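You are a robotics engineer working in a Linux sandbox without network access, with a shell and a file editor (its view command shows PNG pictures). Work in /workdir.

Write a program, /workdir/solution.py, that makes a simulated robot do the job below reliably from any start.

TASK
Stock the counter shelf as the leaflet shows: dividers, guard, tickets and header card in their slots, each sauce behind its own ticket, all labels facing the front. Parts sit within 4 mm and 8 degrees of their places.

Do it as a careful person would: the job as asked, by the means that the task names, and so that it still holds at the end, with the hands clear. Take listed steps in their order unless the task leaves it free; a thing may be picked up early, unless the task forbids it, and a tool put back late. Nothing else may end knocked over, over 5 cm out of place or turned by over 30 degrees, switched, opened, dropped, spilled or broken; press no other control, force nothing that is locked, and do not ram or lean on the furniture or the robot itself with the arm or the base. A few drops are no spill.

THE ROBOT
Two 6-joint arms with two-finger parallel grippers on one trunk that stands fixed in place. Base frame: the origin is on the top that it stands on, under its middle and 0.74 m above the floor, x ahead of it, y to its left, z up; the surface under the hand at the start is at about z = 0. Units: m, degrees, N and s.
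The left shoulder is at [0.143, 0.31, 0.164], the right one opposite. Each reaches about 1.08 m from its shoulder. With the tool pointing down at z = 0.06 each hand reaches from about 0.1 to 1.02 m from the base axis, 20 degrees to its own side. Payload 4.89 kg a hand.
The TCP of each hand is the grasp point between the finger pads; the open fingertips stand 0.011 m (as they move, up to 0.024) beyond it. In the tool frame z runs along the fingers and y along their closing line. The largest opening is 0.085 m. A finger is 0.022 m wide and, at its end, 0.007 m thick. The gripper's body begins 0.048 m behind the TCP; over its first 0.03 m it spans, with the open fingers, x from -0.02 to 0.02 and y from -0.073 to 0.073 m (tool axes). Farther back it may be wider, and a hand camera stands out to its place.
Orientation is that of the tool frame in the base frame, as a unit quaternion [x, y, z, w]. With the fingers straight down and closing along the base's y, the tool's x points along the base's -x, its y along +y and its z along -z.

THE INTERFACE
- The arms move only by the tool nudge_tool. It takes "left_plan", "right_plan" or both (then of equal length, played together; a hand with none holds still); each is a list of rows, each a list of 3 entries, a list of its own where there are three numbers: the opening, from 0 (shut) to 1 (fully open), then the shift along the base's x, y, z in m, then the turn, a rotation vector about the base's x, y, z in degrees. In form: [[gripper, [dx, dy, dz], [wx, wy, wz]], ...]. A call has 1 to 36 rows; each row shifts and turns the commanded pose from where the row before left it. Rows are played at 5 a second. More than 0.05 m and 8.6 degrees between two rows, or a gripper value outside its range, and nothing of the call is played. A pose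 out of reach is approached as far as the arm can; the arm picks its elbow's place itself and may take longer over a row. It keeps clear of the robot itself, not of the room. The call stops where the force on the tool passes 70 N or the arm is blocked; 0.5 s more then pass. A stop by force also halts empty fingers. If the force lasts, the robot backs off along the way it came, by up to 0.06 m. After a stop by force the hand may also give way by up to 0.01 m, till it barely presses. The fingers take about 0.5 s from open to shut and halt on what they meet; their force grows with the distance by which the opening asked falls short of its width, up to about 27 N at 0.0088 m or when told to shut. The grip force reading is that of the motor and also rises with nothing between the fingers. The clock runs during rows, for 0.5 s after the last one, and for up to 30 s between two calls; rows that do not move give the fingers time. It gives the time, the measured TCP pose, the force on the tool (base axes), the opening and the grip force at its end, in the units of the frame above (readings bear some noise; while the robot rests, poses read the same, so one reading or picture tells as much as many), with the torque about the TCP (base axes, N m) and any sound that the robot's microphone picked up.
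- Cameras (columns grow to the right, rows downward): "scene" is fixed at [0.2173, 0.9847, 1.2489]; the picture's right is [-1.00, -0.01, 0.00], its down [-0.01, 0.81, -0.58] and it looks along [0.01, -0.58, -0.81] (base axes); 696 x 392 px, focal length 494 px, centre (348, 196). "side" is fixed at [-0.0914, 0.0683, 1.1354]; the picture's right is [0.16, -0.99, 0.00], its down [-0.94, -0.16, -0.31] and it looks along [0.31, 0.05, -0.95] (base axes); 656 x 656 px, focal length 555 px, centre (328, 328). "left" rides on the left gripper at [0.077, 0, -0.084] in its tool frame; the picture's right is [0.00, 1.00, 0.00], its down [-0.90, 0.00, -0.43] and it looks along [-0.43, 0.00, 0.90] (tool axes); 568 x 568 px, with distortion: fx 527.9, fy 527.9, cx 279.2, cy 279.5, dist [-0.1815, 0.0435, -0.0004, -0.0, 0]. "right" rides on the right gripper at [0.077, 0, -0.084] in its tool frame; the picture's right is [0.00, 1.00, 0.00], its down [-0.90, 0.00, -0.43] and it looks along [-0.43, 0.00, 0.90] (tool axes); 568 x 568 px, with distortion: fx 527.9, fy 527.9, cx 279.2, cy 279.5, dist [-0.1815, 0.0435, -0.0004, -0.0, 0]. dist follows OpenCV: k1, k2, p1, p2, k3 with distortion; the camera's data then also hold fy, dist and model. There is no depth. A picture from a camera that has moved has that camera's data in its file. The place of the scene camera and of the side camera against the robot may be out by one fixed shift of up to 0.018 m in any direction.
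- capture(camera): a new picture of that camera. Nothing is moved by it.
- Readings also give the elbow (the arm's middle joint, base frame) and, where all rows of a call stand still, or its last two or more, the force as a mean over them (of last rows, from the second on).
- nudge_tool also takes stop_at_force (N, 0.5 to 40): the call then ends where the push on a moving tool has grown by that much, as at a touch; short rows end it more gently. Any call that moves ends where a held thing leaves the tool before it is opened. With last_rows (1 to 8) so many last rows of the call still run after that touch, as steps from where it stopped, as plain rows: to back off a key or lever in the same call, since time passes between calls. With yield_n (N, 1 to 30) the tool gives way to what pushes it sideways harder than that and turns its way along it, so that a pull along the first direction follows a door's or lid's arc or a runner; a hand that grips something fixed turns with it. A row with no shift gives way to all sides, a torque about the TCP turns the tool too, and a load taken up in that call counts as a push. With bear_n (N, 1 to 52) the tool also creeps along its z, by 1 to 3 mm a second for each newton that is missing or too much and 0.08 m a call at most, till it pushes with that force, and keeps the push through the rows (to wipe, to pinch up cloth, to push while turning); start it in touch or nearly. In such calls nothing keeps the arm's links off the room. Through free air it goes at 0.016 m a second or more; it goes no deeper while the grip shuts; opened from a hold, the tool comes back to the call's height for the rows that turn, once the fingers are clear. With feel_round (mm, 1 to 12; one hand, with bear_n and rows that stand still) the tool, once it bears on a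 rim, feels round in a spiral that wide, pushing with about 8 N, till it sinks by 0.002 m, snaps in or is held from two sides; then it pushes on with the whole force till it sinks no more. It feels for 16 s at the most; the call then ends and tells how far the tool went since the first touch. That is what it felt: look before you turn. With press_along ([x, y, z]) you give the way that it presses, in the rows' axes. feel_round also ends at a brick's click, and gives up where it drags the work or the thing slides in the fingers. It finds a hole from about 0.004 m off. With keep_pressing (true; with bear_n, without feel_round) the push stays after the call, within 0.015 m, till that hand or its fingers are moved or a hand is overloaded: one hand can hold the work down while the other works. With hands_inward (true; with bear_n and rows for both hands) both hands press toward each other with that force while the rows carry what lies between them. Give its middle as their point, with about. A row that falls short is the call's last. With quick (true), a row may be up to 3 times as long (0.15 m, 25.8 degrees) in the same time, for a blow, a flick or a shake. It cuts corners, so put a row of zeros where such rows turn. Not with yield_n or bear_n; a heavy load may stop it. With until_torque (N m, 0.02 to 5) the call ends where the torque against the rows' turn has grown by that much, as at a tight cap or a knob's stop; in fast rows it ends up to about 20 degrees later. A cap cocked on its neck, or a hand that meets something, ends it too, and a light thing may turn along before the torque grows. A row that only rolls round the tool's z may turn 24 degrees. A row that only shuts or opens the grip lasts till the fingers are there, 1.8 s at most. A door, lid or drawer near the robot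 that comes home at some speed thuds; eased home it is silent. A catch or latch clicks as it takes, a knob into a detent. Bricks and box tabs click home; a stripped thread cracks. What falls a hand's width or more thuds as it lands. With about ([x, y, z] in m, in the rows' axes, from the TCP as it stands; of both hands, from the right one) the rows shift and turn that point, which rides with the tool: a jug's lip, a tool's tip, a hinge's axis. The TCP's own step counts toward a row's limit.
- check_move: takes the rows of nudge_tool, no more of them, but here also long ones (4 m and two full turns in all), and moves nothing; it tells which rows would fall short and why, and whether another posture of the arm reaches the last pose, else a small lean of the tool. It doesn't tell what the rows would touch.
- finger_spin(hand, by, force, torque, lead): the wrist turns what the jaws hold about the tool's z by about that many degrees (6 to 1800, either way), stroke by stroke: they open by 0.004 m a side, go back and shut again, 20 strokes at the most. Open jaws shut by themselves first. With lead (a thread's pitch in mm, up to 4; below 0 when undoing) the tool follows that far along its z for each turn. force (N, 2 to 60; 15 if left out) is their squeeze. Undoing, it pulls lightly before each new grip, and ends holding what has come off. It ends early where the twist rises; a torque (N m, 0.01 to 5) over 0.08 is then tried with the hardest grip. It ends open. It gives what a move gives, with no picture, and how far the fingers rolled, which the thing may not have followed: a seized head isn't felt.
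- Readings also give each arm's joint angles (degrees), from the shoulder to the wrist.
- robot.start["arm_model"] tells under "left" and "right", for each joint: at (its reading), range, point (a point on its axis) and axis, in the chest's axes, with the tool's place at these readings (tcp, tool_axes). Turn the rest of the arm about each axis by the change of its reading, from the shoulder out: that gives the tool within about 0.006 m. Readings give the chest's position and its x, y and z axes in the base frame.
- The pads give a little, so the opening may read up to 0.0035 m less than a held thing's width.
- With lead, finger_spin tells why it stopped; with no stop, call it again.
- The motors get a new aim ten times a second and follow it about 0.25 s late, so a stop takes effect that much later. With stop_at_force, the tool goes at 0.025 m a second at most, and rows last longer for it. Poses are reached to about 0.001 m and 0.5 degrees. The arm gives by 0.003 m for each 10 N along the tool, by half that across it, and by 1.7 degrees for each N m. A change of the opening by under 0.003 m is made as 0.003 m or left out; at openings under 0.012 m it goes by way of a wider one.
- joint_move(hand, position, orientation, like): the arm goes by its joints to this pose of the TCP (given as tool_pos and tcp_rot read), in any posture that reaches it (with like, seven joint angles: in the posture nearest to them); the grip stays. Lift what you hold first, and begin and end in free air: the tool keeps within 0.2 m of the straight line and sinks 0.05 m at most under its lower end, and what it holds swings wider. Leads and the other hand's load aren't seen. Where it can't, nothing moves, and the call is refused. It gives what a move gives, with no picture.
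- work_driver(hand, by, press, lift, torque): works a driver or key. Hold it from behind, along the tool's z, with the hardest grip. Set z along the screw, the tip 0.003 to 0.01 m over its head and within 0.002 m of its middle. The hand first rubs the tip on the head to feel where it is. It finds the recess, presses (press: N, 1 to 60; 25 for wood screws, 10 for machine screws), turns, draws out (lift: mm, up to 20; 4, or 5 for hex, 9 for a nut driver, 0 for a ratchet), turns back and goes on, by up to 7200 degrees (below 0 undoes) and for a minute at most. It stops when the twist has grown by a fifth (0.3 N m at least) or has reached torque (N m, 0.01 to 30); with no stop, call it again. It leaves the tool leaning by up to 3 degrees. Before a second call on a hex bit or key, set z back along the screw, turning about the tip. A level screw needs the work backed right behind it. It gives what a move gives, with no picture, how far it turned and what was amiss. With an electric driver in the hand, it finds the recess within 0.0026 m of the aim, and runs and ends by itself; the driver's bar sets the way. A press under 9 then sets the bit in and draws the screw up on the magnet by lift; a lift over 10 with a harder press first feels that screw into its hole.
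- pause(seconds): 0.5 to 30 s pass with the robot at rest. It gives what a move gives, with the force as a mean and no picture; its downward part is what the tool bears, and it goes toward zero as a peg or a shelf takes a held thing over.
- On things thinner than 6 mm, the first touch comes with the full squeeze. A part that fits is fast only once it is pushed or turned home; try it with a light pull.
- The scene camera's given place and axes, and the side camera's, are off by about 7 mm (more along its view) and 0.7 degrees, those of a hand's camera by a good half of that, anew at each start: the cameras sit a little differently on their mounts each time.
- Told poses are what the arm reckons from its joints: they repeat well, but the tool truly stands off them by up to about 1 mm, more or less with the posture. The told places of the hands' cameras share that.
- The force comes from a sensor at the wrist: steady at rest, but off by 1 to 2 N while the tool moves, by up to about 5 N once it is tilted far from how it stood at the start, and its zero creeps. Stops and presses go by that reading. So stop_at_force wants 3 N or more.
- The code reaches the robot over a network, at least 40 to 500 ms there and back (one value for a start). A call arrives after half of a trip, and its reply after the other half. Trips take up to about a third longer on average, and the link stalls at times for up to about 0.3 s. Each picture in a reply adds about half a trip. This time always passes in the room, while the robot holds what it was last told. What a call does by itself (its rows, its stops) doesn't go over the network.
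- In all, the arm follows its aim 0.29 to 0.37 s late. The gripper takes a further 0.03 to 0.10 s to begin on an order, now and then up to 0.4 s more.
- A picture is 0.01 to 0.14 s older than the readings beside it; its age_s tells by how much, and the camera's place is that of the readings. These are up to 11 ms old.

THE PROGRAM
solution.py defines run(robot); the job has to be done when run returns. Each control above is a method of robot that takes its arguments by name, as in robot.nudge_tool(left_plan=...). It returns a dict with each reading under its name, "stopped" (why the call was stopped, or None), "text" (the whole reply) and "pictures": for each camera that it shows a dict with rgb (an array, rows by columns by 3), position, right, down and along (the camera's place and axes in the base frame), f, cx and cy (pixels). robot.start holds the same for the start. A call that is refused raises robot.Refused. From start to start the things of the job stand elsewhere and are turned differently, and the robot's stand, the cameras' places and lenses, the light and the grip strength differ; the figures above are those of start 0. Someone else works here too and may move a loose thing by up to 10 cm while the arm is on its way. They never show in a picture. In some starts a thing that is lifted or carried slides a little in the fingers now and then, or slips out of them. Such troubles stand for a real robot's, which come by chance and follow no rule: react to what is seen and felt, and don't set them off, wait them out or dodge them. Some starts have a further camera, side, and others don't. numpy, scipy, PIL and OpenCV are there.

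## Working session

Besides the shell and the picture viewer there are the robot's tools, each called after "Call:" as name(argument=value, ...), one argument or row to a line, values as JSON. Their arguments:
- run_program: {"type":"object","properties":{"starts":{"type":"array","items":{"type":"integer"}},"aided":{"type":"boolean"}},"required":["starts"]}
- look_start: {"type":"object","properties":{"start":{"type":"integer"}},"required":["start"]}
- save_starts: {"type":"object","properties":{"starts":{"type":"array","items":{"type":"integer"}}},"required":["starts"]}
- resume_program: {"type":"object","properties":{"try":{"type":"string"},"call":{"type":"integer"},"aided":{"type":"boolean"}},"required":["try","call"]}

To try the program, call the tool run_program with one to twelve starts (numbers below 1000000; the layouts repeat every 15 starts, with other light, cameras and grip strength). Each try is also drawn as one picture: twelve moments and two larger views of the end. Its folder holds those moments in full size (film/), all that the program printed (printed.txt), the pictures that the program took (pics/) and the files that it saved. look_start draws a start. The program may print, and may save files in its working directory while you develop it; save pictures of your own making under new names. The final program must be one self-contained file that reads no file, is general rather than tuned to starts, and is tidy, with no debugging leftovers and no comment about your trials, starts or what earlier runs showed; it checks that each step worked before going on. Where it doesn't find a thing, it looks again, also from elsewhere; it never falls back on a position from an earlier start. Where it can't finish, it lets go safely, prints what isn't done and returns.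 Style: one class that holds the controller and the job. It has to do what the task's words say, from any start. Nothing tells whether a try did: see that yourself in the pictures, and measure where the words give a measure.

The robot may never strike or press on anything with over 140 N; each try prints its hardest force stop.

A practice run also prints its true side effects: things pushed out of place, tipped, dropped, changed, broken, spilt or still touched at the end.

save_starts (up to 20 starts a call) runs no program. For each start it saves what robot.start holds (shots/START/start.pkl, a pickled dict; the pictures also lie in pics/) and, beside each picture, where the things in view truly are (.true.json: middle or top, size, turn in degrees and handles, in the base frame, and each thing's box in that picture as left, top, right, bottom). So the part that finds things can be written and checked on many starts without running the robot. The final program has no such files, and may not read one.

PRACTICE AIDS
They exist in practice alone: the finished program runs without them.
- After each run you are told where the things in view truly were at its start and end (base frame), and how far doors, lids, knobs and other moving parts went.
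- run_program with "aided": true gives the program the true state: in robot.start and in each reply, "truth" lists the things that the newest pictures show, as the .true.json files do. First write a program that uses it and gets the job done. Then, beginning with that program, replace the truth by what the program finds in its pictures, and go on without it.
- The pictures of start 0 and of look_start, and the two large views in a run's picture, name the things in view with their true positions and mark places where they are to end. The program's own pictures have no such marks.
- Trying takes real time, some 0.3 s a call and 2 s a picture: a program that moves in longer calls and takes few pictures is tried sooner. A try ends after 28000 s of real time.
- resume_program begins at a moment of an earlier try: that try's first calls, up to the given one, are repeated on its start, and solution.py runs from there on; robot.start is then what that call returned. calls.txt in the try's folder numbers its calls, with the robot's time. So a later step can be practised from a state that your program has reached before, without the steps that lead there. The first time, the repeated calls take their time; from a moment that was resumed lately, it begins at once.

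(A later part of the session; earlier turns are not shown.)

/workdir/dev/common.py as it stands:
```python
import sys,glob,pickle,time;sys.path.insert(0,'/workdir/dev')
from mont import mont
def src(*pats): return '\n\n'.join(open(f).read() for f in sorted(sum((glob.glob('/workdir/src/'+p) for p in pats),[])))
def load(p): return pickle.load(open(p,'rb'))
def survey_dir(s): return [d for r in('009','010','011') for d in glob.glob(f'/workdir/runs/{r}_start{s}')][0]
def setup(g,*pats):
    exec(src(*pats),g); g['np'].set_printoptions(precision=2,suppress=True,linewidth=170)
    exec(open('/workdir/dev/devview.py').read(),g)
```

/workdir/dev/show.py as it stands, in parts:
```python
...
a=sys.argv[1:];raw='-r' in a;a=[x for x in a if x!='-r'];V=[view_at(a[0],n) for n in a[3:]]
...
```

```bash
cd /workdir && cat src/64_look.py src/65_survey.py; cat dev/hooks.py dev/offline.py dev/devview.py dev/show.py
```

```text
    # ---- looking

    def picture(self, hand):
        shot = self.robot.capture(camera=hand)['pictures'][hand]
        camera = np.eye(4)
        camera[:3] = np.c_[shot['right'], shot['down'], shot['along'], 1000 * np.array(shot['position'])]
        view = SimpleNamespace(rgb=shot['rgb'], smooth=cv2.GaussianBlur(shot['rgb'].astype(np.float32), (0, 0), 0.7),
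                               tool=self.tool(hand), camera=camera, mount=self.mount[hand], lens=shot['dist'],
                               focal=shot['f'], centre=np.array([shot['cx'], shot['cy']]))
        spheres = []
        for arm in HANDS:
            links, fingers = arm_spheres(arm, self.joints(arm)) * [1, 1, 1, 0.92], hand_spheres(round(self.opening(arm)))
            if arm == hand:
                links, fingers = links[:21], fingers[fingers[:, 0] < 40]
            spheres += [links, carry(self.tool(arm), fingers + [0, 0, 0, 2.5 if view.mount.any() else 5])]
        view.open = open_pixels(view, np.concatenate(spheres))
        view.white = np.percentile(view.smooth[view.open > 0].mean(1), 85)
        return view

    def glance(self, hand, target):
        """Turn the wrist alone until its camera faces a point, and take a picture."""
        now = self.posture(hand)
        wrists = np.array(list(product(range(0, 141, 5), range(30, 151, 5), range(-165, 166, 15))))
        joints = np.c_[np.tile(now[:3], (len(wrists), 1)), wrists]
        poses = skeleton(hand, joints)[3]
        eyes = poses @ CAMERA @ turn(y=6)
        astray = unit(target - eyes[:, :3, 3]) - eyes[:, :3, 2]
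        cost = 100 * dot(astray, astray) + poses[:, 2, 1] ** 2 + (1 + poses[:, 2, 2]) ** 2 + ((wrists[:, 2] - now[5]) / 500) ** 2
        for goal in joints[np.argsort(cost)[:40]]:
            way = np.r_[[now], joint_line(now, goal)]
            room = self.room(hand, way, **self.setting(hand))
            if room.min() >= min(room[0], ROOMY / 2) and self.follow(hand, [way]):
                break
        return self.picture(hand)

    def blocked(self, hand, joints, target, skip):
        """For which postures something stands between the hand's camera and a point."""
        eyes = (skeleton(hand, joints)[3] @ CAMERA)[:, :3, 3]
        hidden = np.zeros(len(eyes), bool)
        for links in (arm_spheres(hand, joints)[:, :21], arm_spheres(OTHER[hand], self.joints(OTHER[hand]))):
            hidden |= (segment_distance(links[..., :3], eyes[:, None], target) < links[..., 3] + 15).any(1)
        for thing in self.things:
            if thing is not skip:
                back = invert(thing.pose)
                hidden |= hides(thing.kind, apply(back, eyes), apply(back, target))
        return hidden

    def face(self, hand, target, distance, yaws, slant=CAMERA_SLANT, subject=None, idle=None):
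        """Bring a camera to face a point from about this distance and slant, along one of some yaws; tells whether
        it did. The subject does not count as hiding the point; idle is a posture that the other arm needs next."""
        self.rise(hand)
        self.set_grip(hand, FULL_OPENING)
        wishes = np.array(list(product(range(-180, 180, 15), (-20, -10, 0, 10), (1, 1.25, 1.6))), float)
        wishes[:, 0] += yaws[0]
        poses = np.array([gaze(target, yaw, slant + more, distance * times) for yaw, more, times in wishes])
        joints = joints_for(hand, poses)
        room = self.room(hand, joints, high=True, **self.setting(hand))
        if idle is not None:
            room = np.minimum(room, self.room(hand, joints, idle=idle, **self.setting(hand)))
        fits = room > ROOMY / 2
        wishes, poses, joints = wishes[fits], poses[fits], joints[fits]
        cost = np.abs(wishes[:, 1]) / 12 + 4 * wishes[:, 2] + np.abs(joints - self.posture(hand)).max(1, initial=0) / 150
        cost += 5 * self.blocked(hand, joints, target, subject) + np.abs(wrap(wishes[:, :1] - yaws)).min(1) / 25
        for _ in range(min(len(cost), 8)):
            pose = poses[cost.argmin()]
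            if self.travel(hand, pose):
                return True
            cost += 5 * (np.linalg.norm(poses[:, :3, 3] - pose[:3, 3], axis=1) < 90)
        return False

    def look_round(self, thing, point, distance, yaws, slant=CAMERA_SLANT, far_hand=False):
        """Pictures of a point of a thing along each of some yaws of the thing, by the nearer hand or the other."""
        target = apply(thing.pose, point)
        hand = 'left' if (target[1] > 0) != far_hand else 'right'
        self.park(OTHER[hand])
        shoot = self.shelf_picture if thing is self.shelf else self.picture
        return [shoot(hand) for yaw in yaws if self.face(hand, target, distance, [yaw_of(thing.pose) + yaw], slant, thing)]

    def refit(self, views, thing, spread, reach=8, pivot=(0, 0, 0)):
        """Fit a thing to views; gives the share of its edges that match, or 0 where too few show."""
        (count, match), = fit(views, [thing], self.things, spread, reach, pivot) if views else [(0, 0)]
        return match if count > 10 else 0.0

    def shelf_picture(self, hand):
        """A picture, with its camera and tool shifted so that the shelf shows where it is known to be."""
        view, known = self.picture(hand), self.shelf.pose
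        match = self.refit([view], self.shelf, [2, 2, 2, 0.1, 0.1, 0.4], 12, (0, 0, 60))
        error, self.shelf.pose = known @ invert(self.shelf.pose), known
        if match > 0.3:
            view.camera, view.tool = error @ view.camera, error @ view.tool
        return view

    def calibrate(self, hand):
        """Learn how a hand's camera sits, from the shelf as it shows from all round."""
        self.park(OTHER[hand])
        heading = yaw_of(self.shelf.pose)
        posts = (0, 340, 135), (60, 215, 75), (0, 300, 0), (-60, 215, -75), (0, 340, -135)
        views = [self.picture(hand) for y, distance, yaw in posts
                 if self.face(hand, apply(self.shelf.pose, [-15, y, 60]), distance, [heading + yaw], subject=self.shelf)]
        require(len(views) > 2, 'too few views of the shelf')
        for reach in (12, 0):
            (_, match), = fit(views, [self.shelf], self.things, [3, 3, 0.2, 0.02, 0.02, 0.5], reach, calibrate=True)
        require(match > 0.5, 'cannot make out the shelf')
    # ---- taking stock of the counter

    def riders(self, fixture):
        return [thing for thing in self.things if stands_on(fixture, thing)]

    def move_with_riders(self, fixture, pose):
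        move = pose @ invert(fixture.pose)
        for thing in self.riders(fixture) + [fixture]:
            thing.pose = move @ thing.pose

    def find_fixture(self, kind, views):
        parts, yaws, least = SOUGHT[kind]
        others = [fixture for fixture in self.fixture.values() if fixture.kind != kind]
        scores = plan_scores(without(views, others), parts, yaws)
        for score, pose in plan_peaks(scores, yaws, 4, 60):
            thing = new_thing(kind, pose @ parts[0][1])
            if kind == 'shelf':
                for mount in self.mount.values():
                    mount[:] = 0
                (count, match), = fit(views, [thing], [], [4, 4, 0.3, 0, 0, 1], 12, calibrate=True)
            else:
                (count, match), = fit(views, [thing], others, [8, 8, 0, 0, 0, 2], 16)
            if score > 0.8 * scores.max() and count > 300 and match > least:
                return thing
        return None

    def find_jars(self, views, kind, count, middle, radius):
        """Up to so many upright jars of a kind within a radius of a point, at its level."""
        found = []
        for score, pose in jar_peaks(views, kind, count + 2, middle, radius):
            jar = new_thing(kind, pose)
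            if middle[2] < 10:
                jar.pose[2, 3] = 4 * stands_on(self.fixture['tray'], jar)
            if score > 0.05 and all(distance_to(other, pose[:3, 3] + 20 * UP) > 12 for other in self.things if other.kind in JARS):
                found.append((score, self.refit(views, jar, [5, 5, 0, 0, 0, 0], 10), jar))
        return [jar for score, match, jar in sorted(found, key=lambda one: -one[0] * one[1]) if match > 0.42][:count]

    def find_sauces(self, views):
        """Find anew the sauces that are not on the shelf yet, on the tray or near it. Tells whether all are there."""
        self.things = [thing for thing in self.things if thing.kind not in JARS or stands_on(self.shelf, thing)]
        views = without(views, [self.shelf, self.fixture['leaflet']])
        for kind in SAUCES:
            for radius in (150, 300):
                if self.missing(kind):
                    self.things += self.find_jars(views, kind, self.missing(kind), apply(self.fixture['tray'].pose, 4 * UP), radius)
        return not any(map(self.missing, SAUCES))

    def missing(self, name):
        return len(self.places[name]) - sum(thing.name == name for thing in self.things)

    def survey(self):
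        """Find everything from high above. The shoulders keep still until it is known what stands round them."""
        def rise(lean, elbow):
            for hand in HANDS:
                now = self.posture(hand)
                self.follow(hand, [np.r_[[now], joint_line(now, np.r_[now[0], lean, elbow, lean + elbow, 90, now[5]])]])

        def seek(what, finder):
            for lean, elbow, x in ((-4, 50, 400), (-20, 85, 200), (5, 45, 600), (None, None, None)):
                found = finder()
                if found:
                    return found
                require(x, f'cannot find the {what}')
                rise(lean, elbow)
                views.extend(self.glance(hand, np.array([x, y, 40])) for hand in HANDS for y in (-350, 0, 350))

        rise(*HIGH)
        views = [self.glance(hand, np.array([x, SIDE[hand] * y, 40])) for hand in HANDS
                 for x, y in ((290, 400), (290, 130), (290, -140), (290, -420), (560, -330))]
        for kind in FIXTURES:
            self.fixture[kind] = seek(kind, lambda: self.find_fixture(kind, views))
            self.things.append(self.fixture[kind])
        self.things += [new_thing(kind, self.fixture['rack'].pose @ pose) for kind, pose in SOUGHT['rack'][0][1:]]
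        # Which ticket is which is a guess until each is held up and read.
        for ticket, sauce in zip(self.things[-len(SAUCES):], SAUCES):
            ticket.name = sauce + ' ticket'
        self.rack_home = self.fixture['rack'].pose
        seek('sauces', lambda: self.find_sauces(views))

    def read_leaflet(self):
        """Learn from the leaflet's view from above which sauce belongs in which lane."""
        leaflet = self.fixture['leaflet']
        for distance, yaw, far_hand in ((260, 90, False), (340, 120, False), (340, 60, True)):
            views = self.look_round(leaflet, [135, 0, 75], distance, [yaw], 45, far_hand)
            self.refit(views, leaflet, [6, 1, 2, 0.5, 0, 1.5], 25)
            colours = [colour_at(views, leaflet, [(x + a, y, z + b) for x, y, z in lane for a, b in product((-4, 0, 4), repeat=2)],
                                 self.things) for lane in LEAFLET_LANES]
            lanes = all(colour is not None for colour in colours) and lane_order(colours)
            if lanes:
                self.places = places_for(lanes)
                return
        raise RuntimeError('cannot read the leaflet')

    def review(self, kind, yaws):
        """Close pictures from round the rack or the tray, by which it is found anew."""
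        fixture = self.fixture[kind]
        for distance, far_hand in ((330, False), (480, False), (400, True), (330, False)):
            views = self.look_round(fixture, bounds_of(kind)[0] + 25 * UP, distance, yaws, 28, far_hand)
            found = views and self.find_fixture(kind, views)
            if found:
                moved = np.linalg.norm((found.pose - fixture.pose)[:3, 3])
                self.move_with_riders(fixture, found.pose)
                if moved < 30:
                    return views
        raise RuntimeError(f'cannot find the {kind} again')

    def measure(self, views, thing):
        """Fit a thing near where it was; if it matches poorly, also farther off, and a plate as leaning. Gives the match."""
        known, fits = thing.pose, []
        for way, lean, reach in ((1.5, 1, 12), (3, 4, 25)):
            thing.pose = known
            spread = [way, way, 0.3, lean, 0, 1] if thing.kind in PLATES else [1.7 * way, 1.7 * way, 0.3, 0, 0, 0]
            self.refit(views, thing, spread, reach)
            fits.append((self.refit(views, thing, np.zeros(6), 0) - 0.05 * len(fits), thing.pose))
            if fits[0][0] > 0.65:
                break
        match, thing.pose = max(fits, key=lambda one: one[0])
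        return match

    def review_rack(self):
        """Measure the rack and the plates in it."""
        views, rack = self.review('rack', (-90, 0, 90, 180)), self.fixture['rack']
        plates = [thing for thing in self.riders(rack) if thing.kind in PLATES]
        return [plate for plate in plates if self.measure(views, plate) < 0.5]

    def read_ticket(self, ticket, view):
        """Tells whether a ticket can be read. If it is not the one that it was taken for, it trades names with that one."""
        sauce = ticket_sauce(view, ticket, self.things)
        for other in self.things:
            if other.name == f'{sauce} ticket' and not other.done:
                ticket.name, other.name = other.name, ticket.name
                require(other is ticket, f'this is the {ticket.name}')
                return True
        return False

    def read_label(self, jar, views, least=3):
        """Turn a jar, as it is known, to where its label shows, if that is at least so sure. Gives how sure it is."""
        angle, lead = best_turn(sum(label_scores(view, jar, self.things) for view in views))
        if lead >= least:
            jar.pose = jar.pose @ turn(z=angle)
        return lead

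    def review_tray(self):
        """Find the sauces on the tray and which way their labels face."""
        views = self.review('tray', (-135, -45, 45, 135))
        if not self.find_sauces(views):
            views += self.look_round(self.fixture['tray'], 40 * UP, 480, (-90, 0, 90, 180))
            self.find_sauces(views)
        jars = [thing for thing in self.things if thing.kind in JARS and not stands_on(self.shelf, thing)]
        for jar in jars:
            self.refit(views, jar, [3, 3, 0, 0, 0, 0])
        if min([self.read_label(jar, views) for jar in jars], default=9) < 5:
            views += self.look_round(self.fixture['tray'], 40 * UP, 300, (-90, 0, 90, 180), 40)
            for jar in jars:
                self.read_label(jar, views, 0)
import pickle,traceback,time
np.set_printoptions(precision=2,suppress=True,linewidth=170)
LOG=open('log.txt','w')
def log(*a): print(*a,file=LOG,flush=True)
def xyw(T): return np.r_[T[:3,3],yaw_of(T)].round(1)
_pic=Stocker.picture;NP=[0];TR=[[]]
class Spy:
    def __init__(s,r): s.r=r;s.n=0
    def __getattr__(s,k):
        f=getattr(s.r,k)
        if k not in('capture','nudge_tool','check_move','pause','joint_move'): return f
        def g(**a):
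            s.n+=1;o=f(**a)
            if k=='capture': TR[0]=o.get('truth') or []
            if k=='check_move' and 'short' in o['text']: log('  check',o['text'][:300])
            return o
        return g
def picture(self,hand):
    v=_pic(self,hand);v.n=NP[0];NP[0]+=1
    d={k:x for k,x in vars(v).items() if k!='smooth'};d.update(hand=hand,truth=TR[0],reply={k:x for k,x in self.reply.items() if k not in('pictures','arm_model')},things=[(t.kind,t.pose) for t in self.things],load=self.load[hand] and (self.load[hand][0].kind,self.load[hand][1]))
    d['open']=np.packbits(d['open']);d['rgb']=cv2.imencode('.png',d['rgb'])[1]
    pickle.dump(d,open(f'v{v.n}.pkl','wb'));log('pic',v.n,hand,'t',self.reply['t'],'call',self.robot.n);return v
Stocker.picture=picture
_play=Stocker.play
def play(self,hand,poses,rest=2,**o):
    try: return _play(self,hand,poses,rest,**o)
    finally:
        m,w=step_between(poses[-1],self.tool(hand))
        log(f' play {hand[0]} n{len(poses)} t{self.reply["t"]:.0f}',poses[-1][:3,3].round(1),'err',m.round(1),w.round(2),'F',self.force(hand).round(1),'T',self.reply[hand+'_torque'],f'op {self.opening(hand):.1f}',o or '',(self.reply['stopped'] or '').replace('the force on the tool changed by as much as was asked','touch').split('; the commanded')[0],[l for l in self.reply['text'].split('\n') if 'sound' in l or 'short' in l or 'feel' in l or 'felt' in l] or '')
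Stocker.play=play
def true_of(t):
    c=apply(t.pose,[0,0,size_of(t.kind)[2]/2]);L=[x for x in TR[0] if t.kind in x['name'] and ('ticket' in x['name'])==(t.kind=='ticket')]
    if not L: return ''
    x=min(L,key=lambda x:np.linalg.norm(1000*np.array(x['centre'])-c));return f"vs true {(c-1000*np.array(x['centre'])).round(1)} yaw {wrap(yaw_of(t.pose)-x['yaw']):.1f} tilt {x['tilt']}/{tilt_of(t.pose):.1f}"+(' '+x['name'] if t.kind=='ticket' else '')
def brief(x):
    if isinstance(x,SimpleNamespace) and hasattr(x,'kind'): return x.name
    if isinstance(x,SimpleNamespace) and hasattr(x,'hand'): return f'{x.thing.name} {x.hand} tilt {180-tilt_of(x.grasp):.0f} at {x.grasp[:3,3].round()}'
    if isinstance(x,SimpleNamespace): return f'v{getattr(x,"n","")}'
    if isinstance(x,(list,tuple)): return '['+','.join(map(brief,x))+']'
    if isinstance(x,np.ndarray) and x.shape==(4,4): return str(xyw(x))
    if isinstance(x,(float,np.floating)): return f'{x:.2f}'
    return str(x)
def spy(name,before=False,after=None,args=slice(None)):
    f=getattr(Stocker,name)
    def g(self,*a,**k):
        if before: log('>',name,*map(brief,a),'t',self.reply['t'],'call',self.robot.n)
        try: r=f(self,*a,**k)
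        except RuntimeError as e: log('!!',name,e);raise
        if after is not None: log('<',name,*map(brief,a[args]),'=',brief(r),after(self,*a))
        return r
    setattr(Stocker,name,g)
def state(t): return f'{xyw(t.pose)} '+(true_of(t) if t.kind not in FIXTURES else '')
def everything(kinds): return lambda S,*a:''.join(f'\n    {t.name} {state(t)}' for t in S.things if t.kind in kinds and not t.done)
spy('measure',False,lambda S,v,t:state(t))
for n in 'deliver recover slide_rack withdraw put_back read_leaflet'.split(): spy(n,True)
spy('survey',True,everything(list(FIXTURES)+list(JARS)))
spy('calibrate',True,lambda S,h:f'{S.mount[h]} shelf {xyw(S.shelf.pose)}')
spy('read_leaflet',False,lambda S:list(S.places))
spy('review_rack',True,everything(['rack']+list(PLATES)));spy('inspect',True);spy('review_tray',True,everything(['tray']+list(JARS)))
spy('refit',False,lambda S,v,t,*a:state(t),slice(0,2))
spy('read_label',False,lambda S,t,v,*a:state(t),slice(0,2))
spy('sight',False,lambda S,h:f'{state(S.load[h][0])} grasp {untwist(S.load[h][1]@DOWN).round(1)}')
spy('push_home',False,lambda S,h,g,*a:f'height {S.height(h,g):.1f}',slice(0,0))
for n in('seat_plate','seat_ticket','seat_jar'): spy(n,True,lambda S,h,g:f'{untwist(invert(g)@S.load[h][0].pose).round(1)}',slice(0,0))
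spy('check_place',False,lambda S,t,v:f'done {t.done} {min((untwist(invert(S.shelf.pose@g)@t.pose).round(1) for g in S.places[t.name]),key=np.linalg.norm)} {true_of(t)}',slice(0,1))
spy('face',False,lambda *a:'',slice(0,4))
_fo=finger_offset
def finger_offset(v):
    r=_fo(v);log('  finger',round(r,2));return r
_ts=ticket_sauce
def ticket_sauce(v,t,o):
    r=_ts(v,t,o);log('  reads',r);return r
def run(robot):
    try: Stocker(Spy(robot)).work()
    except Exception: traceback.print_exc(file=LOG);LOG.flush();print(traceback.format_exc()[-600:])
import sys;sys.path.insert(0,'/workdir/dev')
from common import *
setup(globals(),'[0-4]*.py','[6-8]*.py')
_P=places_for(SAUCES);DIVIDER_PLACES=_P['divider'];GUARD_PLACE=_P['guard'][0];HEADER_PLACE=_P['header'][0];TICKET_PLACES=[_P[k+' ticket'][0] for k in SAUCES];JAR_PLACES=[_P[k] for k in SAUCES]
def world(s):
    w=load(f'/workdir/dev/w{s}.pkl');S=Stocker(SimpleNamespace(start=dict(w['last'])));F=w['fix']
    if s==10: F['leaflet']=stand(550,-480,-90)@LEAFLET_LEAN
    S.things=[new_thing(k,p) for k,p in F.items()];S.fixture={t.kind:t for t in S.things};H=F['shelf'];job=[]
    pl=DIVIDER_PLACES+[GUARD_PLACE,HEADER_PLACE]+TICKET_PLACES
    for (k,x,y,a,_),p in zip(HOLDERS,pl):
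        t=new_thing(k,F['rack']@stand(x,y,a,8));t.place=H@p;job.append(t)
    J=[]
    for t in w['truth']:
        for k in SAUCES:
            if k in t['name'] and 'small' in t['name']: J.append(new_thing(k,stand(*1000*np.array(t['centre'][:2]),t['yaw'],4)))
    cells=[apply(F['tray'],[x,y,4]) for x in(-78,0,78) for y in(-78,0,78)];free=[c for c in cells if min(np.linalg.norm(c-j.pose[:3,3]) for j in J)>30]
    oy=[j for j in J if j.kind=='oyster'][0];c=min(free,key=lambda c:apply(invert(F['tray']),c)[1]);J.append(new_thing('oyster',stand(c[0],c[1],77*s,4)))
    for n,k in list(enumerate(SAUCES))[::-1]:
        for j,p in zip([j for j in J if j.kind==k],JAR_PLACES[n]): j.place=H@p;job.append(j)
    S.things+=job
    return S,job
def put(S,h,q):
    T=skeleton(h,q)[3];S.reply[h+'_joint angles']=np.insert(q,2,0);S.reply[h+'_tool_pos']=T[:3,3]/1000;S.reply[h+'_tcp_rot']=Rotation.from_matrix(T[:3,:3]).as_quat()
def from_view(run,n):
    v=view_at(run,n);S=Stocker(SimpleNamespace(start=dict(v.reply)));S.things=v.things;S.fixture={t.kind:t for t in v.things if t.kind in FIXTURES};return S,v
def tool_of(L,h):
    T=np.eye(4);T[:3,:3]=Rotation.from_quat(L[h+'_tcp_rot']).as_matrix();T[:3,3]=1000*np.array(L[h+'_tool_pos']);return T
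def old_view(f,hand,mounts):
    d=load(f);p=d['pic'];L=d['last'];cam=np.eye(4);cam[:3]=np.c_[p['right'],p['down'],p['along'],1000*np.array(p['position'])]
    v=SimpleNamespace(rgb=p['rgb'],camera=cam,mount=mounts[hand],lens=p['dist'],focal=p['f'],centre=np.array([p['cx'],p['cy']]),hand=hand,truth=d['truth'],last=L)
    v.smooth=cv2.GaussianBlur(v.rgb.astype(np.float32),(0,0),0.7);S=[]
    for h in HANDS:
        for a,b,r in arm_capsules(h,np.delete(L[h+'_joint angles'],2))[:(5 if h==hand else 8)]: S+=[np.r_[c,.85*r] for c in np.linspace(a,b,int(np.linalg.norm(b-a)/25)+1)]
        H=hand_spheres(round(1000*L[h+'_opening']));H=H[H[:,0]<40] if h==hand else H
        S+=list(np.c_[apply(tool_of(L,h),H[:,:3]),H[:,3]+2.5])
    v.open=open_pixels(v,np.array(S));v.white=np.percentile(v.smooth[v.open>0].mean(1),85)
    return v
def overlay(v,things,sc=1.5,mask=True):
    im=(255*(v.rgb[...,::-1]/255.)**.75).astype(np.uint8)
    if mask: im[v.open==0,1]=np.minimum(im[v.open==0,1].astype(int)+50,255)
    im=cv2.resize(im,None,fx=sc,fy=sc,interpolation=cv2.INTER_CUBIC)
    for t in things:
        P,W=edge_samples(t.kind,apply(invert(t.pose),eye_of(v)[:3,3]));P=apply(t.pose,P)
        for q in project(v,P[in_sight(v,P,[o for o in things if o is not t])]): cv2.circle(im,tuple(np.rint(((q+.5)*sc-.5)*8).astype(int)),6,(0,0,255) if t.kind not in('hot pot','header') else (255,255,0),-1,cv2.LINE_AA,3)
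    return im[::-1,::-1].copy()
def xyw(T): return np.r_[T[:3,3],yaw_of(T)].round(1)
def view_at(run,n,mounts=None):
    d=load(sorted(glob.glob(f"/workdir/runs/{run}*/v{n}.pkl"),key=len)[0]);v=SimpleNamespace(**d);v.rgb=cv2.imdecode(d['rgb'],1);v.open=np.unpackbits(d['open'])[:568*568].reshape(568,568)
    v.smooth=cv2.GaussianBlur(v.rgb.astype(np.float32),(0,0),0.7);v.things=[new_thing(k,p) for k,p in d['things']];v.tool=tool_of(v.reply,v.hand)
    if mounts is not None: v.mount=mounts[v.hand]
    return v
# show.py run cols width [-r] n n n   (-r: raw)
import sys;sys.path.insert(0,'/workdir/dev')
from common import *
setup(globals(),'[0-4]*.py')
a=sys.argv[1:];raw='-r' in a;a=[x for x in a if x!='-r'];V=[view_at(a[0],n) for n in a[3:]]
mont([overlay(v,[] if raw else v.things,max(1,int(a[2])/568),not raw) for v in V],'/tmp/m.png',int(a[1]),int(a[2]),a[3:])
```

```bash
cd /workdir && ls runs | tail -15; cat dev/lg.py; for s in 15 17 18 19 20 21 23 24 26 27 28 29; do echo "== $s"; python3 dev/lg.py 022 $s '> deliver guard' 90 'play' | grep -E 'measure|sight|seat_plate|check_place guard|face|!!|deliver' | cut -c1-210 | awk '/deliver/&&!/guard/{exit} {print}'; done
```

```text
020_start8
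021_start3
021_start4
022_start15
022_start17
022_start18
022_start19
022_start20
022_start21
022_start23
022_start24
022_start26
022_start27
022_start28
022_start29
# lg.py run start regex_from nlines [exclude regex]
import sys,glob,re
a=sys.argv[1:];L=open(glob.glob(f'/workdir/runs/{a[0]}_start{a[1]}/log.txt')[0]).read().split('\n')
pat,_,k=a[2].partition('#');i=[i for i,l in enumerate(L) if re.search(pat,l)][int(k or 0)];n=0
for l in L[i:]:
    if len(a)>4 and re.search(a[4],l): continue
    l=re.sub(r'np\.float\d+\(([^)]*)\)',r'\1',l).replace("'stop_at_force'",'sf').replace('stopped in ','').replace(' hand','').replace('approached as far as the arm can','').replace('vs true','~').replace(' price ticket','').replace(' = None','')
    l=re.sub(r' T \[[^]]*\]','',l) if 'play' in l else l
    l=re.sub(r'(?<![\d.])-0\.(?!\d)','0',l);l=re.sub(r'(\d)\.(?!\d)',r'\1',l)
    print(re.sub(r' +',' ',l).replace('[ ','[').replace(' ]',']')[:230]);n+=1
    if n>=int(a[3]): break
== 15
> deliver guard left tilt 0 at [-20 0 38] t 537.5 call 239
< measure [v48] guard = 0.98 [236.1 -302.6 8 7.7] ~ [0.1 -0.6 -0.5] yaw -0.3 tilt 0/0.3
!! deliver the guard has slipped out of the fingers
< face right [224.09 -207.22 34] 330 [-83.01] = True 
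< face right [224.09 -207.22 34] 330 [6.99] = True 
< face right [224.09 -207.22 34] 330 [96.99] = True 
< face right [224.09 -207.22 34] 330 [186.99] = True 
< measure [v49,v50,v51,v52] guard = 0.90 [237.3 -303.2 8.2 7.5] ~ [1.3 -0.3 -0.3] yaw -0.5 tilt 0/0.0
< measure [v49,v50,v51,v52] peanut ticket = 0.90 [89.2 -216.9 8.5 -82.3] ~ [1.4 -0.8 0.5] yaw -0.3 tilt 0/0.5 peanut butter
< measure [v49,v50,v51,v52] sesame ticket = 0.91 [150.8 -208.5 8.6 -82.3] ~ [1.9 -0.5 0.6] yaw -0.3 tilt 0/0.1 sesame paste
< measure [v49,v50,v51,v52] hot pot ticket = 0.90 [79 -139.7 8.4 -82.3] ~ [1.1 -0.7 0.4] yaw -0.3 tilt 0/0.3 hot pot dip
< measure [v49,v50,v51,v52] oyster ticket = 0.91 [140.5 -131.3 8.6 -82.3] ~ [1.5 -0.3 0.6] yaw -0.3 tilt 0/0.1 oyster sauce
> deliver guard left tilt 0 at [-20 0 38] t 611.6 call 267
< measure [v53] guard = 1.00 [237.2 -302.4 8.2 7.6] ~ [1.2 0.6 -0.3] yaw -0.4 tilt 0/0.1
< face right [222.1 119.55 129.78] 411.20 [-0.04 -180.04] = True 
< sight left = True [223 121.8 112 -90.2] ~ [2 -0.4 0.5] yaw -0.2 tilt 1/1.1 grasp [-18.2 -0.9 40.4 0 -1.1 0.2]
> seat_plate left [221.4 119.5 50.1 -90] t 656.5 call 284
< seat_plate = True [-0.2 0.6 0.5 0.1 0 -0.1]
< check_place guard = False done False [0 0 0 0 0 0] ~ [1.4 -0.5 -0.4] yaw -0.0 tilt 0/0.0
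< face left [270.12 119.42 70.07] 330 [49.96] = True 
< face left [270.12 119.42 70.07] 330 [-0.04] = True 
< face left [270.12 119.42 70.07] 330 [-50.04] = True 
< check_place guard = True done True [0.2 0.1 0.2 -0.3 0 0] ~ [1.6 -0.7 -0.2] yaw -0.0 tilt 0/0.3
== 17
> deliver guard left tilt 0 at [-20 0 38] t 469.4 call 213
< measure [v41] guard = 0.99 [203.6 -318 7.8 -0.7] ~ [-0.4 -1.1 -0.7] yaw 0.3 tilt 0/0.4
< face right [220.22 120.99 129.23] 411.20 [-0.08 -180.08] = True 
< sight left = True [220.8 123 114.8 -90.2] ~ [0.9 3 0.3] yaw -0.2 tilt 1/0.5 grasp [-17.7 -0.6 37.9 0 0.1 0.1]
> seat_plate left [220.4 121.3 50 -90.1] t 507.2 call 228
< seat_plate = False [-0.2 -0.5 43.2 0.1 0 -0.1]
< face right [219.67 121.83 129.38] 411.20 [-0.08 -180.08] = True 
< sight left = True [219.9 120.2 115.1 -90.2] ~ [0.8 1.7 0.6] yaw -0.2 tilt 2/2.2 grasp [-17.9 -0.8 37.8 0 2.3 0.1]
> seat_plate left [220.4 120.4 50 -90.1] t 525.5 call 241
< seat_plate = False [0.8 -0.1 21.8 0 -0.8 -0.1]
< face right [219.55 119.93 128.36] 411.20 [-0.08 -180.08] = True 
< sight left = True [219.4 121.6 100 -90.2] ~ [0.5 3.5 -16.5] yaw -0.2 tilt 9/0.2 grasp [-16.4 -0.6 51.1 0 2 0]
> seat_plate left [220.4 122.2 50 -90.1] t 549.2 call 255
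< seat_plate = False [-1.6 -0.4 -6.6 0.7 0.2 0.1]
< face right [219.74 124.35 128.58] 411.20 [-0.08 -180.08] = True 
< sight left = True [219.8 124.5 129.2 -90.1] ~ [0.6 3.5 0.7] yaw -0.1 tilt 1/0.7 grasp [-15.9 -1 36.5 0 2.2 0.1]
> seat_plate left [220.4 121.3 50 -90.1] t 592.1 call 272
< seat_plate = False [0.7 -0.2 21.5 -0.3 -0.1 -0.2]
< face right [219.89 121.01 128.85] 411.20 [-0.08 -180.08] = True 
< sight left = True [219.3 122.4 100.4 -90.2] ~ [0.4 5.4 -17.1] yaw -0.2 tilt 9/0.3 grasp [-14.5 -0.4 49.9 0 2.3 0]
> seat_plate left [220.4 119.5 50 -90.1] t 613.5 call 284
< seat_plate = False [4.7 0.7 8 0 0.8 -0.5]
< face right [222.27 114.76 128.95] 411.20 [-0.08 -180.08] = True 
< sight left = True [222.5 116.9 103.9 -91.1] ~ [0.5 7.8 -27.6] yaw -0.1 tilt 10/0.8 grasp [-12.3 -0.7 60 0 2.4 0.1]
> seat_plate left [220.4 123.1 50 -90.1] t 663.6 call 300
< seat_plate = True [-0.1 0.2 -2.9 0 0.7 0]
< check_place guard = False done False [0 0 0 0 0 0] ~ [0.4 6.3 -25.5] yaw -0.1 tilt 10/0.0
< face left [269.12 121.22 69.94] 330 [49.92] = True 
< face left [269.12 121.22 69.94] 330 [-0.08] = True 
< face left [269.12 121.22 69.94] 330 [-50.08] = True 
== 18
> deliver guard right tilt 0 at [-20 0 38] t 419.2 call 210
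< measure [v41] guard = 0.97 [319.3 -366.5 8 -16.4] ~ [-0.8 -0.6 -0.5] yaw -0.4 tilt 0/0.4
< face left [269.94 69.01 128.84] 411.20 [-0.02 -180.02] = True 
< sight right = True [269.8 68.2 112.5 -90] ~ [-0.2 -0.8 -1] yaw 0.0 tilt 0/0.2 grasp [-20.7 0.2 39.4 0 0 0.1]
> seat_plate right [269.7 69 49.6 -90] t 459.7 call 225
< seat_plate = True [0.6 0 -1.1 -0.2 -0.1 -0.4]
< check_place guard = False done False [0 0 0 0 0 0] ~ [-0.3 0 -0.9] yaw -0.0 tilt 0/0.0
< face left [318.38 69 69.58] 330 [49.98] = True 
< face left [318.38 69 69.58] 330 [-0.02] = True 
< face left [318.38 69 69.58] 330 [-50.02] = True 
< check_place guard = True done True [0.5 0 0.5 0.2 0.1 -0.1] ~ [-0.4 -0.5 -0.4] yaw -0.2 tilt 0/0.2
== 19
> deliver guard right tilt 0 at [38 0 38] t 421.6 call 198
< measure [v41] guard = 0.88 [266.2 -338.2 7.8 -10.1] ~ [-0.8 0.8 -0.7] yaw -0.1 tilt 0/0.1
< face left [219.57 70.39 128.77] 411.20 [-0.11 -180.11] = True 
< sight right = True [218.5 70.4 113.1 -89.7] ~ [-1.5 1.5 -0.4] yaw 0.3 tilt 1/0.4 grasp [39 1 39.2 0 0.1 -0.1]
> seat_plate right [219.7 70.9 49.6 -90.1] t 463.4 call 213
< seat_plate = True [-0.3 -0.7 -0.3 -0.2 0 0.4]
< check_place guard = False done False [0 0 0 0 0 0] ~ [-0.3 0.9 -0.9] yaw -0.1 tilt 0/0.0
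< face left [268.37 70.8 69.66] 330 [49.89] = True 
< face left [268.37 70.8 69.66] 330 [-0.11] = True 
< face left [268.37 70.8 69.66] 330 [-50.11] = True 
< check_place guard = True done True [0.3 -0.1 0.4 0.1 0.1 0] ~ [-0.4 0.6 -0.5] yaw -0.1 tilt 0/0.2
== 20
> deliver guard right tilt 0 at [20 0 38] t 487.5 call 203
< measure [v41] guard = 0.66 [361.4 -488 8.1 20.5] ~ [-0.7 -1.9 -0.4] yaw -0.5 tilt 0/0.3
< face left [269.09 -28.99 129.27] 411.20 [0.05 -179.95] = True 
< sight right = True [269.1 -29.1 113.9 -89.6] ~ [-0.9 0.8 -0.6] yaw 0.4 tilt 1/0.7 grasp [20.1 -0.1 38.4 -0.3 0 179.9]
> seat_plate right [269.3 -29.4 50 -90] t 531.1 call 218
< seat_plate = True [-0.3 -0.1 -0.2 -0.1 -0.1 0.4]
< check_place guard = False done False [0 0 0 0 0 0] ~ [-0.7 0.6 -0.5] yaw 0.0 tilt 0/0.0
< face right [318.02 -29.39 70.05] 330 [50.05] = True 
< face right [318.02 -29.39 70.05] 330 [0.05] = True 
< face right [318.02 -29.39 70.05] 330 [-49.95] = True 
< check_place guard = True done True [0 -0.1 0.2 0.3 -0.1 0.1] ~ [-0.8 0.6 -0.3] yaw 0.1 tilt 0/0.4
== 21
> deliver guard right tilt 0 at [20 0 38] t 479.1 call 200
< measure [v41] guard = 1.00 [297.7 -461.5 7.9 4.6] ~ [-0.3 0.7 -0.6] yaw -0.4 tilt 0/0.7
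< face left [269.47 -28.87 129.29] 411.20 [-0.02 -180.02] = True 
< sight right = True [268.7 -27.6 114.1 -90] ~ [-0.3 2.4 -0.4] yaw -0.0 tilt 0/0.1 grasp [21.5 0.7 38.4 0.6 0 180]
> seat_plate right [269.3 -28.2 49.8 -90] t 530.2 call 216
< seat_plate = True [-0.3 0.2 -0.2 -0.1 0 0]
< check_place guard = False done False [0 0 0 0 0 0] ~ [-0.7 1.8 -0.7] yaw -0.0 tilt 0/0.0
< face right [318.04 -28.22 69.77] 330 [49.98] = True 
< face right [318.04 -28.22 69.77] 330 [-0.02] = True 
< face right [318.04 -28.22 69.77] 330 [-50.02] = True 
< check_place guard = True done True [0.2 0.1 0.2 -0.3 0.1 0] ~ [-0.5 1.6 -0.6] yaw -0.0 tilt 0/0.3
== 23
> deliver guard right tilt 0 at [20 0 38] t 608.3 call 280
< measure [v53] guard = 0.93 [322.9 -479.2 8.4 -3] ~ [1 1.9 -0.1] yaw -0.0 tilt 0/0.4
< face left [270.61 -28.43 129.36] 411.20 [-0.04 -180.04] = True 
< sight right = True [271 -25.9 113.9 -90.1] ~ [0 2.1 -0.6] yaw -0.1 tilt 0/0.2 grasp [22.7 -0.4 38.7 0 -0.1 0.1]
> seat_plate right [270.3 -28 50 -90] t 646.9 call 296
< seat_plate = True [0.5 -0.4 0 -0.3 0.1 0.3]
< check_place guard = False done False [0 0 0 0 0 0] ~ [0.3 3 -0.5] yaw -0.0 tilt 0/0.0
< face right [319.03 -28.02 70] 330 [49.96] = True 
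< face right [319.03 -28.02 70] 330 [-0.04] = True 
< face right [319.03 -28.02 70] 330 [-50.04] = True 
< check_place guard = True done True [0.5 0 0.5 0.2 -0.1 0.1] ~ [0.2 2.6 0] yaw 0.1 tilt 0/0.2
== 24
> deliver guard right tilt 0 at [20 0 38] t 498.8 call 237
< measure [v46] guard = 1.00 [305.9 -485.6 8.3 -3.2] ~ [-0.1 -0.5 -0.2] yaw -0.2 tilt 0/0.1
< face left [269.41 -30.34 129.74] 411.20 [-0.02 -180.02] = True 
< sight right = True [268.3 -30.8 115.2 -89.8] ~ [-0.7 0.2 0.7] yaw 0.2 tilt 0/0.3 grasp [19.2 1 37.8 -0.3 0 180]
> seat_plate right [269 -30 50.4 -90] t 546.6 call 253
< seat_plate = True [0.6 0.2 0.1 0.2 0.1 0.2]
< check_place guard = False done False [0 0 0 0 0 0] ~ [-1 1 -0.1] yaw -0.0 tilt 0/0.0
< face right [317.74 -30.03 70.41] 330 [49.98] = True 
< face right [317.74 -30.03 70.41] 330 [-0.02] = True 
< face right [317.74 -30.03 70.41] 330 [-50.02] = True 
< check_place guard = True done True [0.6 0.1 0.4 -0.1 0 0] ~ [-0.8 0.3 0.3] yaw 0.0 tilt 0/0.1
== 26
> deliver guard right tilt 0 at [-20 0 38] t 456.8 call 211
< measure [v41] guard = 0.98 [348.8 -409.2 8.3 -0.5] ~ [-0.2 0.7 -0.2] yaw -0.5 tilt 0/0.5
< face left [270.15 20.47 129.31] 411.20 [-0.16 -180.16] = True 
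< sight right = True [271.1 21.4 113.6 -89.9] ~ [0.1 1.4 0.1] yaw 0.1 tilt 0/0.2 grasp [-19.8 -1 39.1 0 -0.3 0.1]
> seat_plate right [270.4 20.8 49.7 -90.2] t 499.4 call 227
< seat_plate = True [-0.1 0.3 -0.3 0.2 0.1 0.1]
< check_place guard = False done False [0 0 0 0 0 0] ~ [0.4 0.8 -0.8] yaw -0.2 tilt 0/0.0
< face left [319.12 20.68 69.73] 330 [49.84] = True 
< face left [319.12 20.68 69.73] 330 [-0.16] = True 
< face left [319.12 20.68 69.73] 330 [-50.16] = True 
< check_place guard = True done True [-0.3 0.1 0.3 -0.3 0 0] ~ [0.5 1.1 -0.5] yaw -0.1 tilt 0/0.3
== 27
> deliver guard right tilt 0 at [-20 0 38] t 412.4 call 200
< measure [v41] guard = 0.97 [322.5 -495.9 8 -14.6] ~ [-0.5 0 -0.5] yaw 0.4 tilt 0/0.5
< face left [267.91 -29.96 129.78] 411.20 [0.03 -179.97] = True 
< sight right = True [266 -31.1 114.8 -89.9] ~ [-2 0.9 0.3] yaw 0.1 tilt 0/0.2 grasp [-21.1 2 38.6 0 -0.3 0.1]
> seat_plate right [267.9 -29 50.4 -90] t 454.7 call 216
< seat_plate = True [-0.3 0.4 -0.2 -0.2 0.2 0]
< check_place guard = False done False [0 0 0 0 0 0] ~ [-2.1 1 -0.1] yaw 0.0 tilt 0/0.0
< face right [316.59 -28.98 70.35] 330 [50.03] = True 
< face right [316.59 -28.98 70.35] 330 [0.03] = True 
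< face right [316.59 -28.98 70.35] 330 [-49.97] = True 
< check_place guard = True done True [-0.1 0.1 0.2 -0.2 0.1 0] ~ [-2 1.1 0.1] yaw 0.0 tilt 0/0.3
== 28
> deliver guard right tilt 0 at [20 0 38] t 403.9 call 199
< measure [v41] guard = 1.00 [323.1 -546.3 8.1 3.8] ~ [2.1 0.8 -0.4] yaw -0.2 tilt 0/0.1
< face left [272.16 -129.56 130.42] 411.20 [0.01 -179.99] = True 
< sight right = True [273.9 -127.8 115.7 -90.3] ~ [1.9 0.2 0.2] yaw -0.3 tilt 0/0.1 grasp [22.2 -1.7 38.2 -0.2 0 179.9]
> seat_plate right [271.8 -129.4 50.3 -90] t 450.3 call 215
< seat_plate = True [0.5 0.1 0.2 -0.3 0.1 0.2]
< check_place guard = False done False [0 0 0 0 0 0] ~ [1.8 0.6 -0.2] yaw 0.0 tilt 0/0.0
< face right [320.51 -129.41 70.29] 330 [50.01] = True 
< face right [320.51 -129.41 70.29] 330 [0.01] = True 
< face right [320.51 -129.41 70.29] 330 [-49.99] = True 
< check_place guard = True done True [-0.4 -0.1 0.3 0.4 0 0.2] ~ [1.7 1 0] yaw 0.2 tilt 0/0.4
== 29
> deliver guard left tilt 0 at [-20 0 38] t 446.4 call 217
< measure [v41] guard = 0.98 [383.3 -390.9 7.7 25] ~ [-0.7 1.1 -0.8] yaw -0.0 tilt 0/0.1
< face right [270.7 70.26 129.64] 411.20 [-0.07 -180.07] = True 
< sight left = True [270.9 68.2 114.8 -90.1] ~ [0.1 -0.8 -0.7] yaw -0.1 tilt 1/0.6 grasp [-20.8 -0.3 37.9 0 0.2 0.1]
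> seat_plate left [270.1 68.8 49.6 -90.1] t 491.6 call 235
< seat_plate = True [0 0.2 0.2 0 -0.2 0]
< check_place guard = False done False [0 0 0 0 0 0] ~ [0.1 -1.2 -0.9] yaw -0.1 tilt 0/0.0
< face left [318.8 68.74 69.55] 330 [49.93] = True 
< face left [318.8 68.74 69.55] 330 [-0.07] = True 
< face left [318.8 68.74 69.55] 330 [-50.07] = True 
< check_place guard = True done True [-0.2 -0.1 0.3 0.3 0 0] ~ [0 -1 -0.6] yaw -0.1 tilt 0/0.3
```

```bash
cd /workdir && for f in runs/0{1,2}*/log.txt; do if grep -q 'slipped' $f; then echo "== $f"; grep -B3 -E '^!! deliver.*slipped' $f | grep -E 'play|!!' | sed -E 's/ T \[[^]]*\]//; s/ +/ /g' | cut -c1-220; fi; done 2>/dev/null | head -60; cat dev/mock.py | head -80
```

```text
== runs/018_start11/log.txt
== runs/020_start12/log.txt
 play r n1 t423 [ 330.1 -458.4 75.6] err [ 0.3 -0.3 0.6] [ 0.06 0.05 -0.01] F [ 0. -0.2 -0.2] op 2.8 
 play r n5 t426 [ 330.1 -458.4 95.6] err [0.2 0.2 0.1] [ 0.17 0.03 -0.12] F [ 0.4 0.3 -0.8] op 2.8 {'stop_at_force': 15} 
 play r n55 t428 [410. -32.1 248.3] err [ -79.6 -426.2 -59.1] [ 0.73 -1.14 74.56] F [ 0.1 0.2 -0.5] op 0.0 stopped in row 6 (right hand): the held thing left the tool 
!! deliver the header has slipped out of the fingers
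 play r n1 t564 [ 338.2 -507.3 46.3] err [0.4 0.4 1.2] [-0.13 0.04 -0.03] F [ 0.4 0.8 -0.3] op 2.8 
 play r n5 t566 [ 338.2 -507.3 66.3] err [0.1 0.6 0.8] [-0.13 0.04 -0.03] F [ 0. 0.2 -0.7] op 2.8 {'stop_at_force': 15} 
 play r n70 t569 [269. -51.6 153. ] err [ 69.1 -455.5 29.8] [-0.18 0.03 74.67] F [-0.1 0.4 -0.3] op 0.0 stopped in row 8 (right hand): the held thing left the tool 
!! deliver the guard has slipped out of the fingers
== runs/022_start15/log.txt
 play r n1 t300 [ 262.4 -151.7 54.4] err [ 0. -0.6 -0.3] [ 0.12 -0.02 -0.08] F [-0.1 0. 0.5] op 2.8 
 play r n4 t302 [ 262.4 -151.7 74.4] err [-0.3 -0.6 0.3] [ 0.12 -0.02 -0.08] F [ 0.4 0.2 -0.6] op 2.8 {'stop_at_force': 15} 
 play r n26 t304 [283.1 119.4 120.1] err [ -20.8 -271.8 60.5] [ 0.55 -0.11 7.72] F [-0.4 0.2 -0.5] op 0.0 stopped in row 7 (right hand): the held thing left the tool 
!! deliver the divider has slipped out of the fingers
 play l n9 t550 [ 216.3 -305.4 45.9] err [-0.6 -0.6 0.3] [-0.03 -0.13 -0.32] F [-0.6 0.1 -0.2] op 14.0 {'stop_at_force': 6} 
 play l n1 t552 [ 216.3 -305.4 45.9] err [-0.6 -0.6 0.4] [-0.03 -0.13 -0.2 ] F [-0.9 0.4 -0.2] op 2.8 
 play l n5 t554 [ 216.3 -305.4 65.9] err [-0.7 -0.2 -0.2] [-0.03 -0.13 -0.32] F [-0.2 0.6 -1.4] op 0.0 {'stop_at_force': 15} stopped in row 7 (left hand): the held thing left the tool 
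!! deliver the guard has slipped out of the fingers
== runs/022_start23/log.txt
 play r n1 t189 [ 372.7 -387.9 54.5] err [0.8 0.7 0.9] [ 0.12 0.11 -0.03] F [-0.1 0.2 0.2] op 2.7 
 play r n4 t191 [ 372.7 -387.9 74.5] err [0.1 1. 0.2] [ 0. 0.12 -0.03] F [-0.2 0. -0.5] op 2.7 {'stop_at_force': 15} 
 play r n31 t192 [332.8 48. 121.2] err [ 40.1 -435. 34.6] [ 0.08 -0.23 -3.4 ] F [ 0.2 -0.3 0.3] op 0.0 stopped in row 6 (right hand): the held thing left the tool 
!! deliver the divider has slipped out of the fingers
 play l n1 t329 [ 375.6 -339. 54.7] err [ 0.5 0. -0.5] [ 0.29 0.23 -0.18] F [-0.6 -0.3 0.3] op 2.7 
 play l n4 t331 [ 375.6 -339. 74.7] err [ 0.1 0.1 -0.7] [ 0.29 0.23 -0.18] F [-0.6 0.3 -0.8] op 2.7 {'stop_at_force': 15} 
 play l n27 t333 [332.5 -28. 119.9] err [ 43.3 -311.3 64.6] [ 0.54 -0.12 -3.52] F [-0.6 0.7 -0.2] op 0.0 stopped in row 6 (left hand): the held thing left the tool 
!! deliver the divider has slipped out of the fingers
== runs/022_start24/log.txt
 play r n1 t373 [ 308.8 -440.2 75.7] err [ 0.3 -0. 0.7] [ 0.32 -0.24 0.09] F [-0.4 -0.6 0.3] op 2.9 
 play r n5 t375 [ 308.8 -440.2 95.7] err [0.1 0.2 0.5] [ 0.43 -0.24 0.2 ] F [-0.6 -0.1 -0.1] op 2.9 {'stop_at_force': 15} 
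 play r n41 t377 [410.1 -30.3 248.8] err [-100.5 -409.2 -59.6] [ 0.01 -0.35 86.93] F [-0.5 -0.1 0.3] op 0.0 stopped in row 6 (right hand): the held thing left the tool 
!! deliver the header has slipped out of the fingers
# planning-only run of the whole job on a layout
import sys;sys.path.insert(0,'/workdir/dev')
from offline import *
class Fake:
    class Refused(Exception): pass
    def check_move(s,**k):
        (n,r),=k.items();assert 1<=len(r)<=36;return {'text':'ok'}
class M(Stocker):
    worst=99;rowsn=0
    def play(s,hand,poses,rest=2,**o):
        s.rowsn+=len(poses)+rest+3
        for a,b in zip([s.aim[hand],*poses],poses):
            m,w=step_between(a,b);assert np.linalg.norm(m)<50 and np.linalg.norm(w)<8.6,(m,w)
        q=joints_for(hand,np.array(poses));assert np.isfinite(q).all()
        s.aim[hand]=poses[-1];put(s,hand,q[-1]);s.reply[hand+'_opening']=max(s.grip[hand],s.w.get(hand,0))/1000
        if s.load[hand]: s.load[hand][0].pose=poses[-1]@invert(s.load[hand][1])
        return True
    def grip_on(s,hand,t,g):
        s.w[hand]=0;Stocker.grip_on(s,hand,t,g);s.w[hand]=(12 if t.kind=='rack' else size_of(t.kind)[1]);s.reply[hand+'_opening']=s.w[hand]/1000
    def park(s,hand):
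        try: Stocker.park(s,hand)
        except RuntimeError:
            st=s.setting(hand);up=s.way_up(hand,s.aim[hand],**st);b=s.last_way[hand]
            print('PARK',hand,s.joints(hand),s.joints(OTHER[hand]),'room up',s.room(hand,up,**st),'goal',s.room(hand,s.parking(hand)[None],**st),'back',s.room(hand,b,**st).round(),b[-1],b[0]);raise
    def holds(s,h,t): return True
    def picture(s,hand): s.rowsn+=3;return SimpleNamespace(tool=s.tool(hand),camera=s.tool(hand)@CAMERA)
    def refit(s,*a): return 1
    def sight(s,hand):
        e=(s.tool(OTHER[hand])@CAMERA);t=s.load[hand][0];d=apply(invert(t.pose),e[:3,3]);s.o+=f'({np.linalg.norm(d):.0f},{np.degrees(np.arccos(unit(d)[2])):.0f},{np.degrees(np.arctan2(d[0],abs(d[1]))):.0f}) ';return True
    def seat_plate(s,hand,goal): return s.creep(hand,goal@s.load[hand][1])
    seat_ticket=seat_jar=seat_plate
    def read_label(s,*a): return 9
    def shelf_picture(s,h): return s.picture(h)
    def find_fixture(s,k,v): return s.fixture[k]
    def review_tray(s): s.o+=f'tray{len(s.review("tray",(-135,-45,45,135)))} '
    def deliver(s,p): s.o+=f'{p.thing.name[:3]}:{p.hand[0]}{180-tilt_of(p.grasp):.0f}';Stocker.deliver(s,p)
    def slide_rack(s,p):
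        a=s.fixture['rack'].pose;Stocker.slide_rack(s,p);s.o+=f'SLIDE{(xyw(s.fixture["rack"].pose)-xyw(a))[[0,1,3]]} '
for n in map(int,sys.argv[1:]):
    S,job=world(n);S.__class__=M;S.w={};S.o=f'{n}: ';S.robot=Fake();t0=time.time()
    for t,k in zip(job[5:9],SAUCES): t.name=k+' ticket'
    S.rack_home=S.fixture['rack'].pose
    try:
        for h in HANDS:
            S.park(OTHER[h]);S.o+=str(sum(S.face(h,apply(S.shelf.pose,[-15,y,60]),d,[a],subject=S.shelf) for y,d,a in((0,340,135),(60,215,75),(0,300,0),(-60,215,-75),(0,340,-135))))
        S.o+=' L%d '%len(S.look_round(S.fixture['leaflet'],[135,0,75],260,[90],45));S.o+='R%d '%len(S.review('rack',(-90,0,90,180)))
        for names in STEPS:
            if names[0] in JARS: S.review_tray()
            S.complete(names)
        S.o+=f'I{[apply(invert(S.shelf.pose),v.camera[:3,3]).round().tolist() for v in S.withdraw() or S.look_round(S.shelf,[-20,0,70],330,(50,0,-50),42)]}';S.withdraw()
    except RuntimeError as e: S.o+=f'!!{e}'
    print(S.o.replace('. ',' '),round(time.time()-t0),'s cpu',S.rowsn//5,'s',flush=True)
```

```bash
cd /workdir && python3 dev/show.py 022_start18 1 800 43 && cp /tmp/m.png /tmp/a.png && python3 dev/show.py 022_start21 1 800 43 && python3 -c "
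import cv2,numpy as np
cv2.imwrite('/tmp/m.png',np.hstack([cv2.imread('/tmp/a.png'),cv2.imread('/tmp/m.png')]))"
```

```text
(no output)
```

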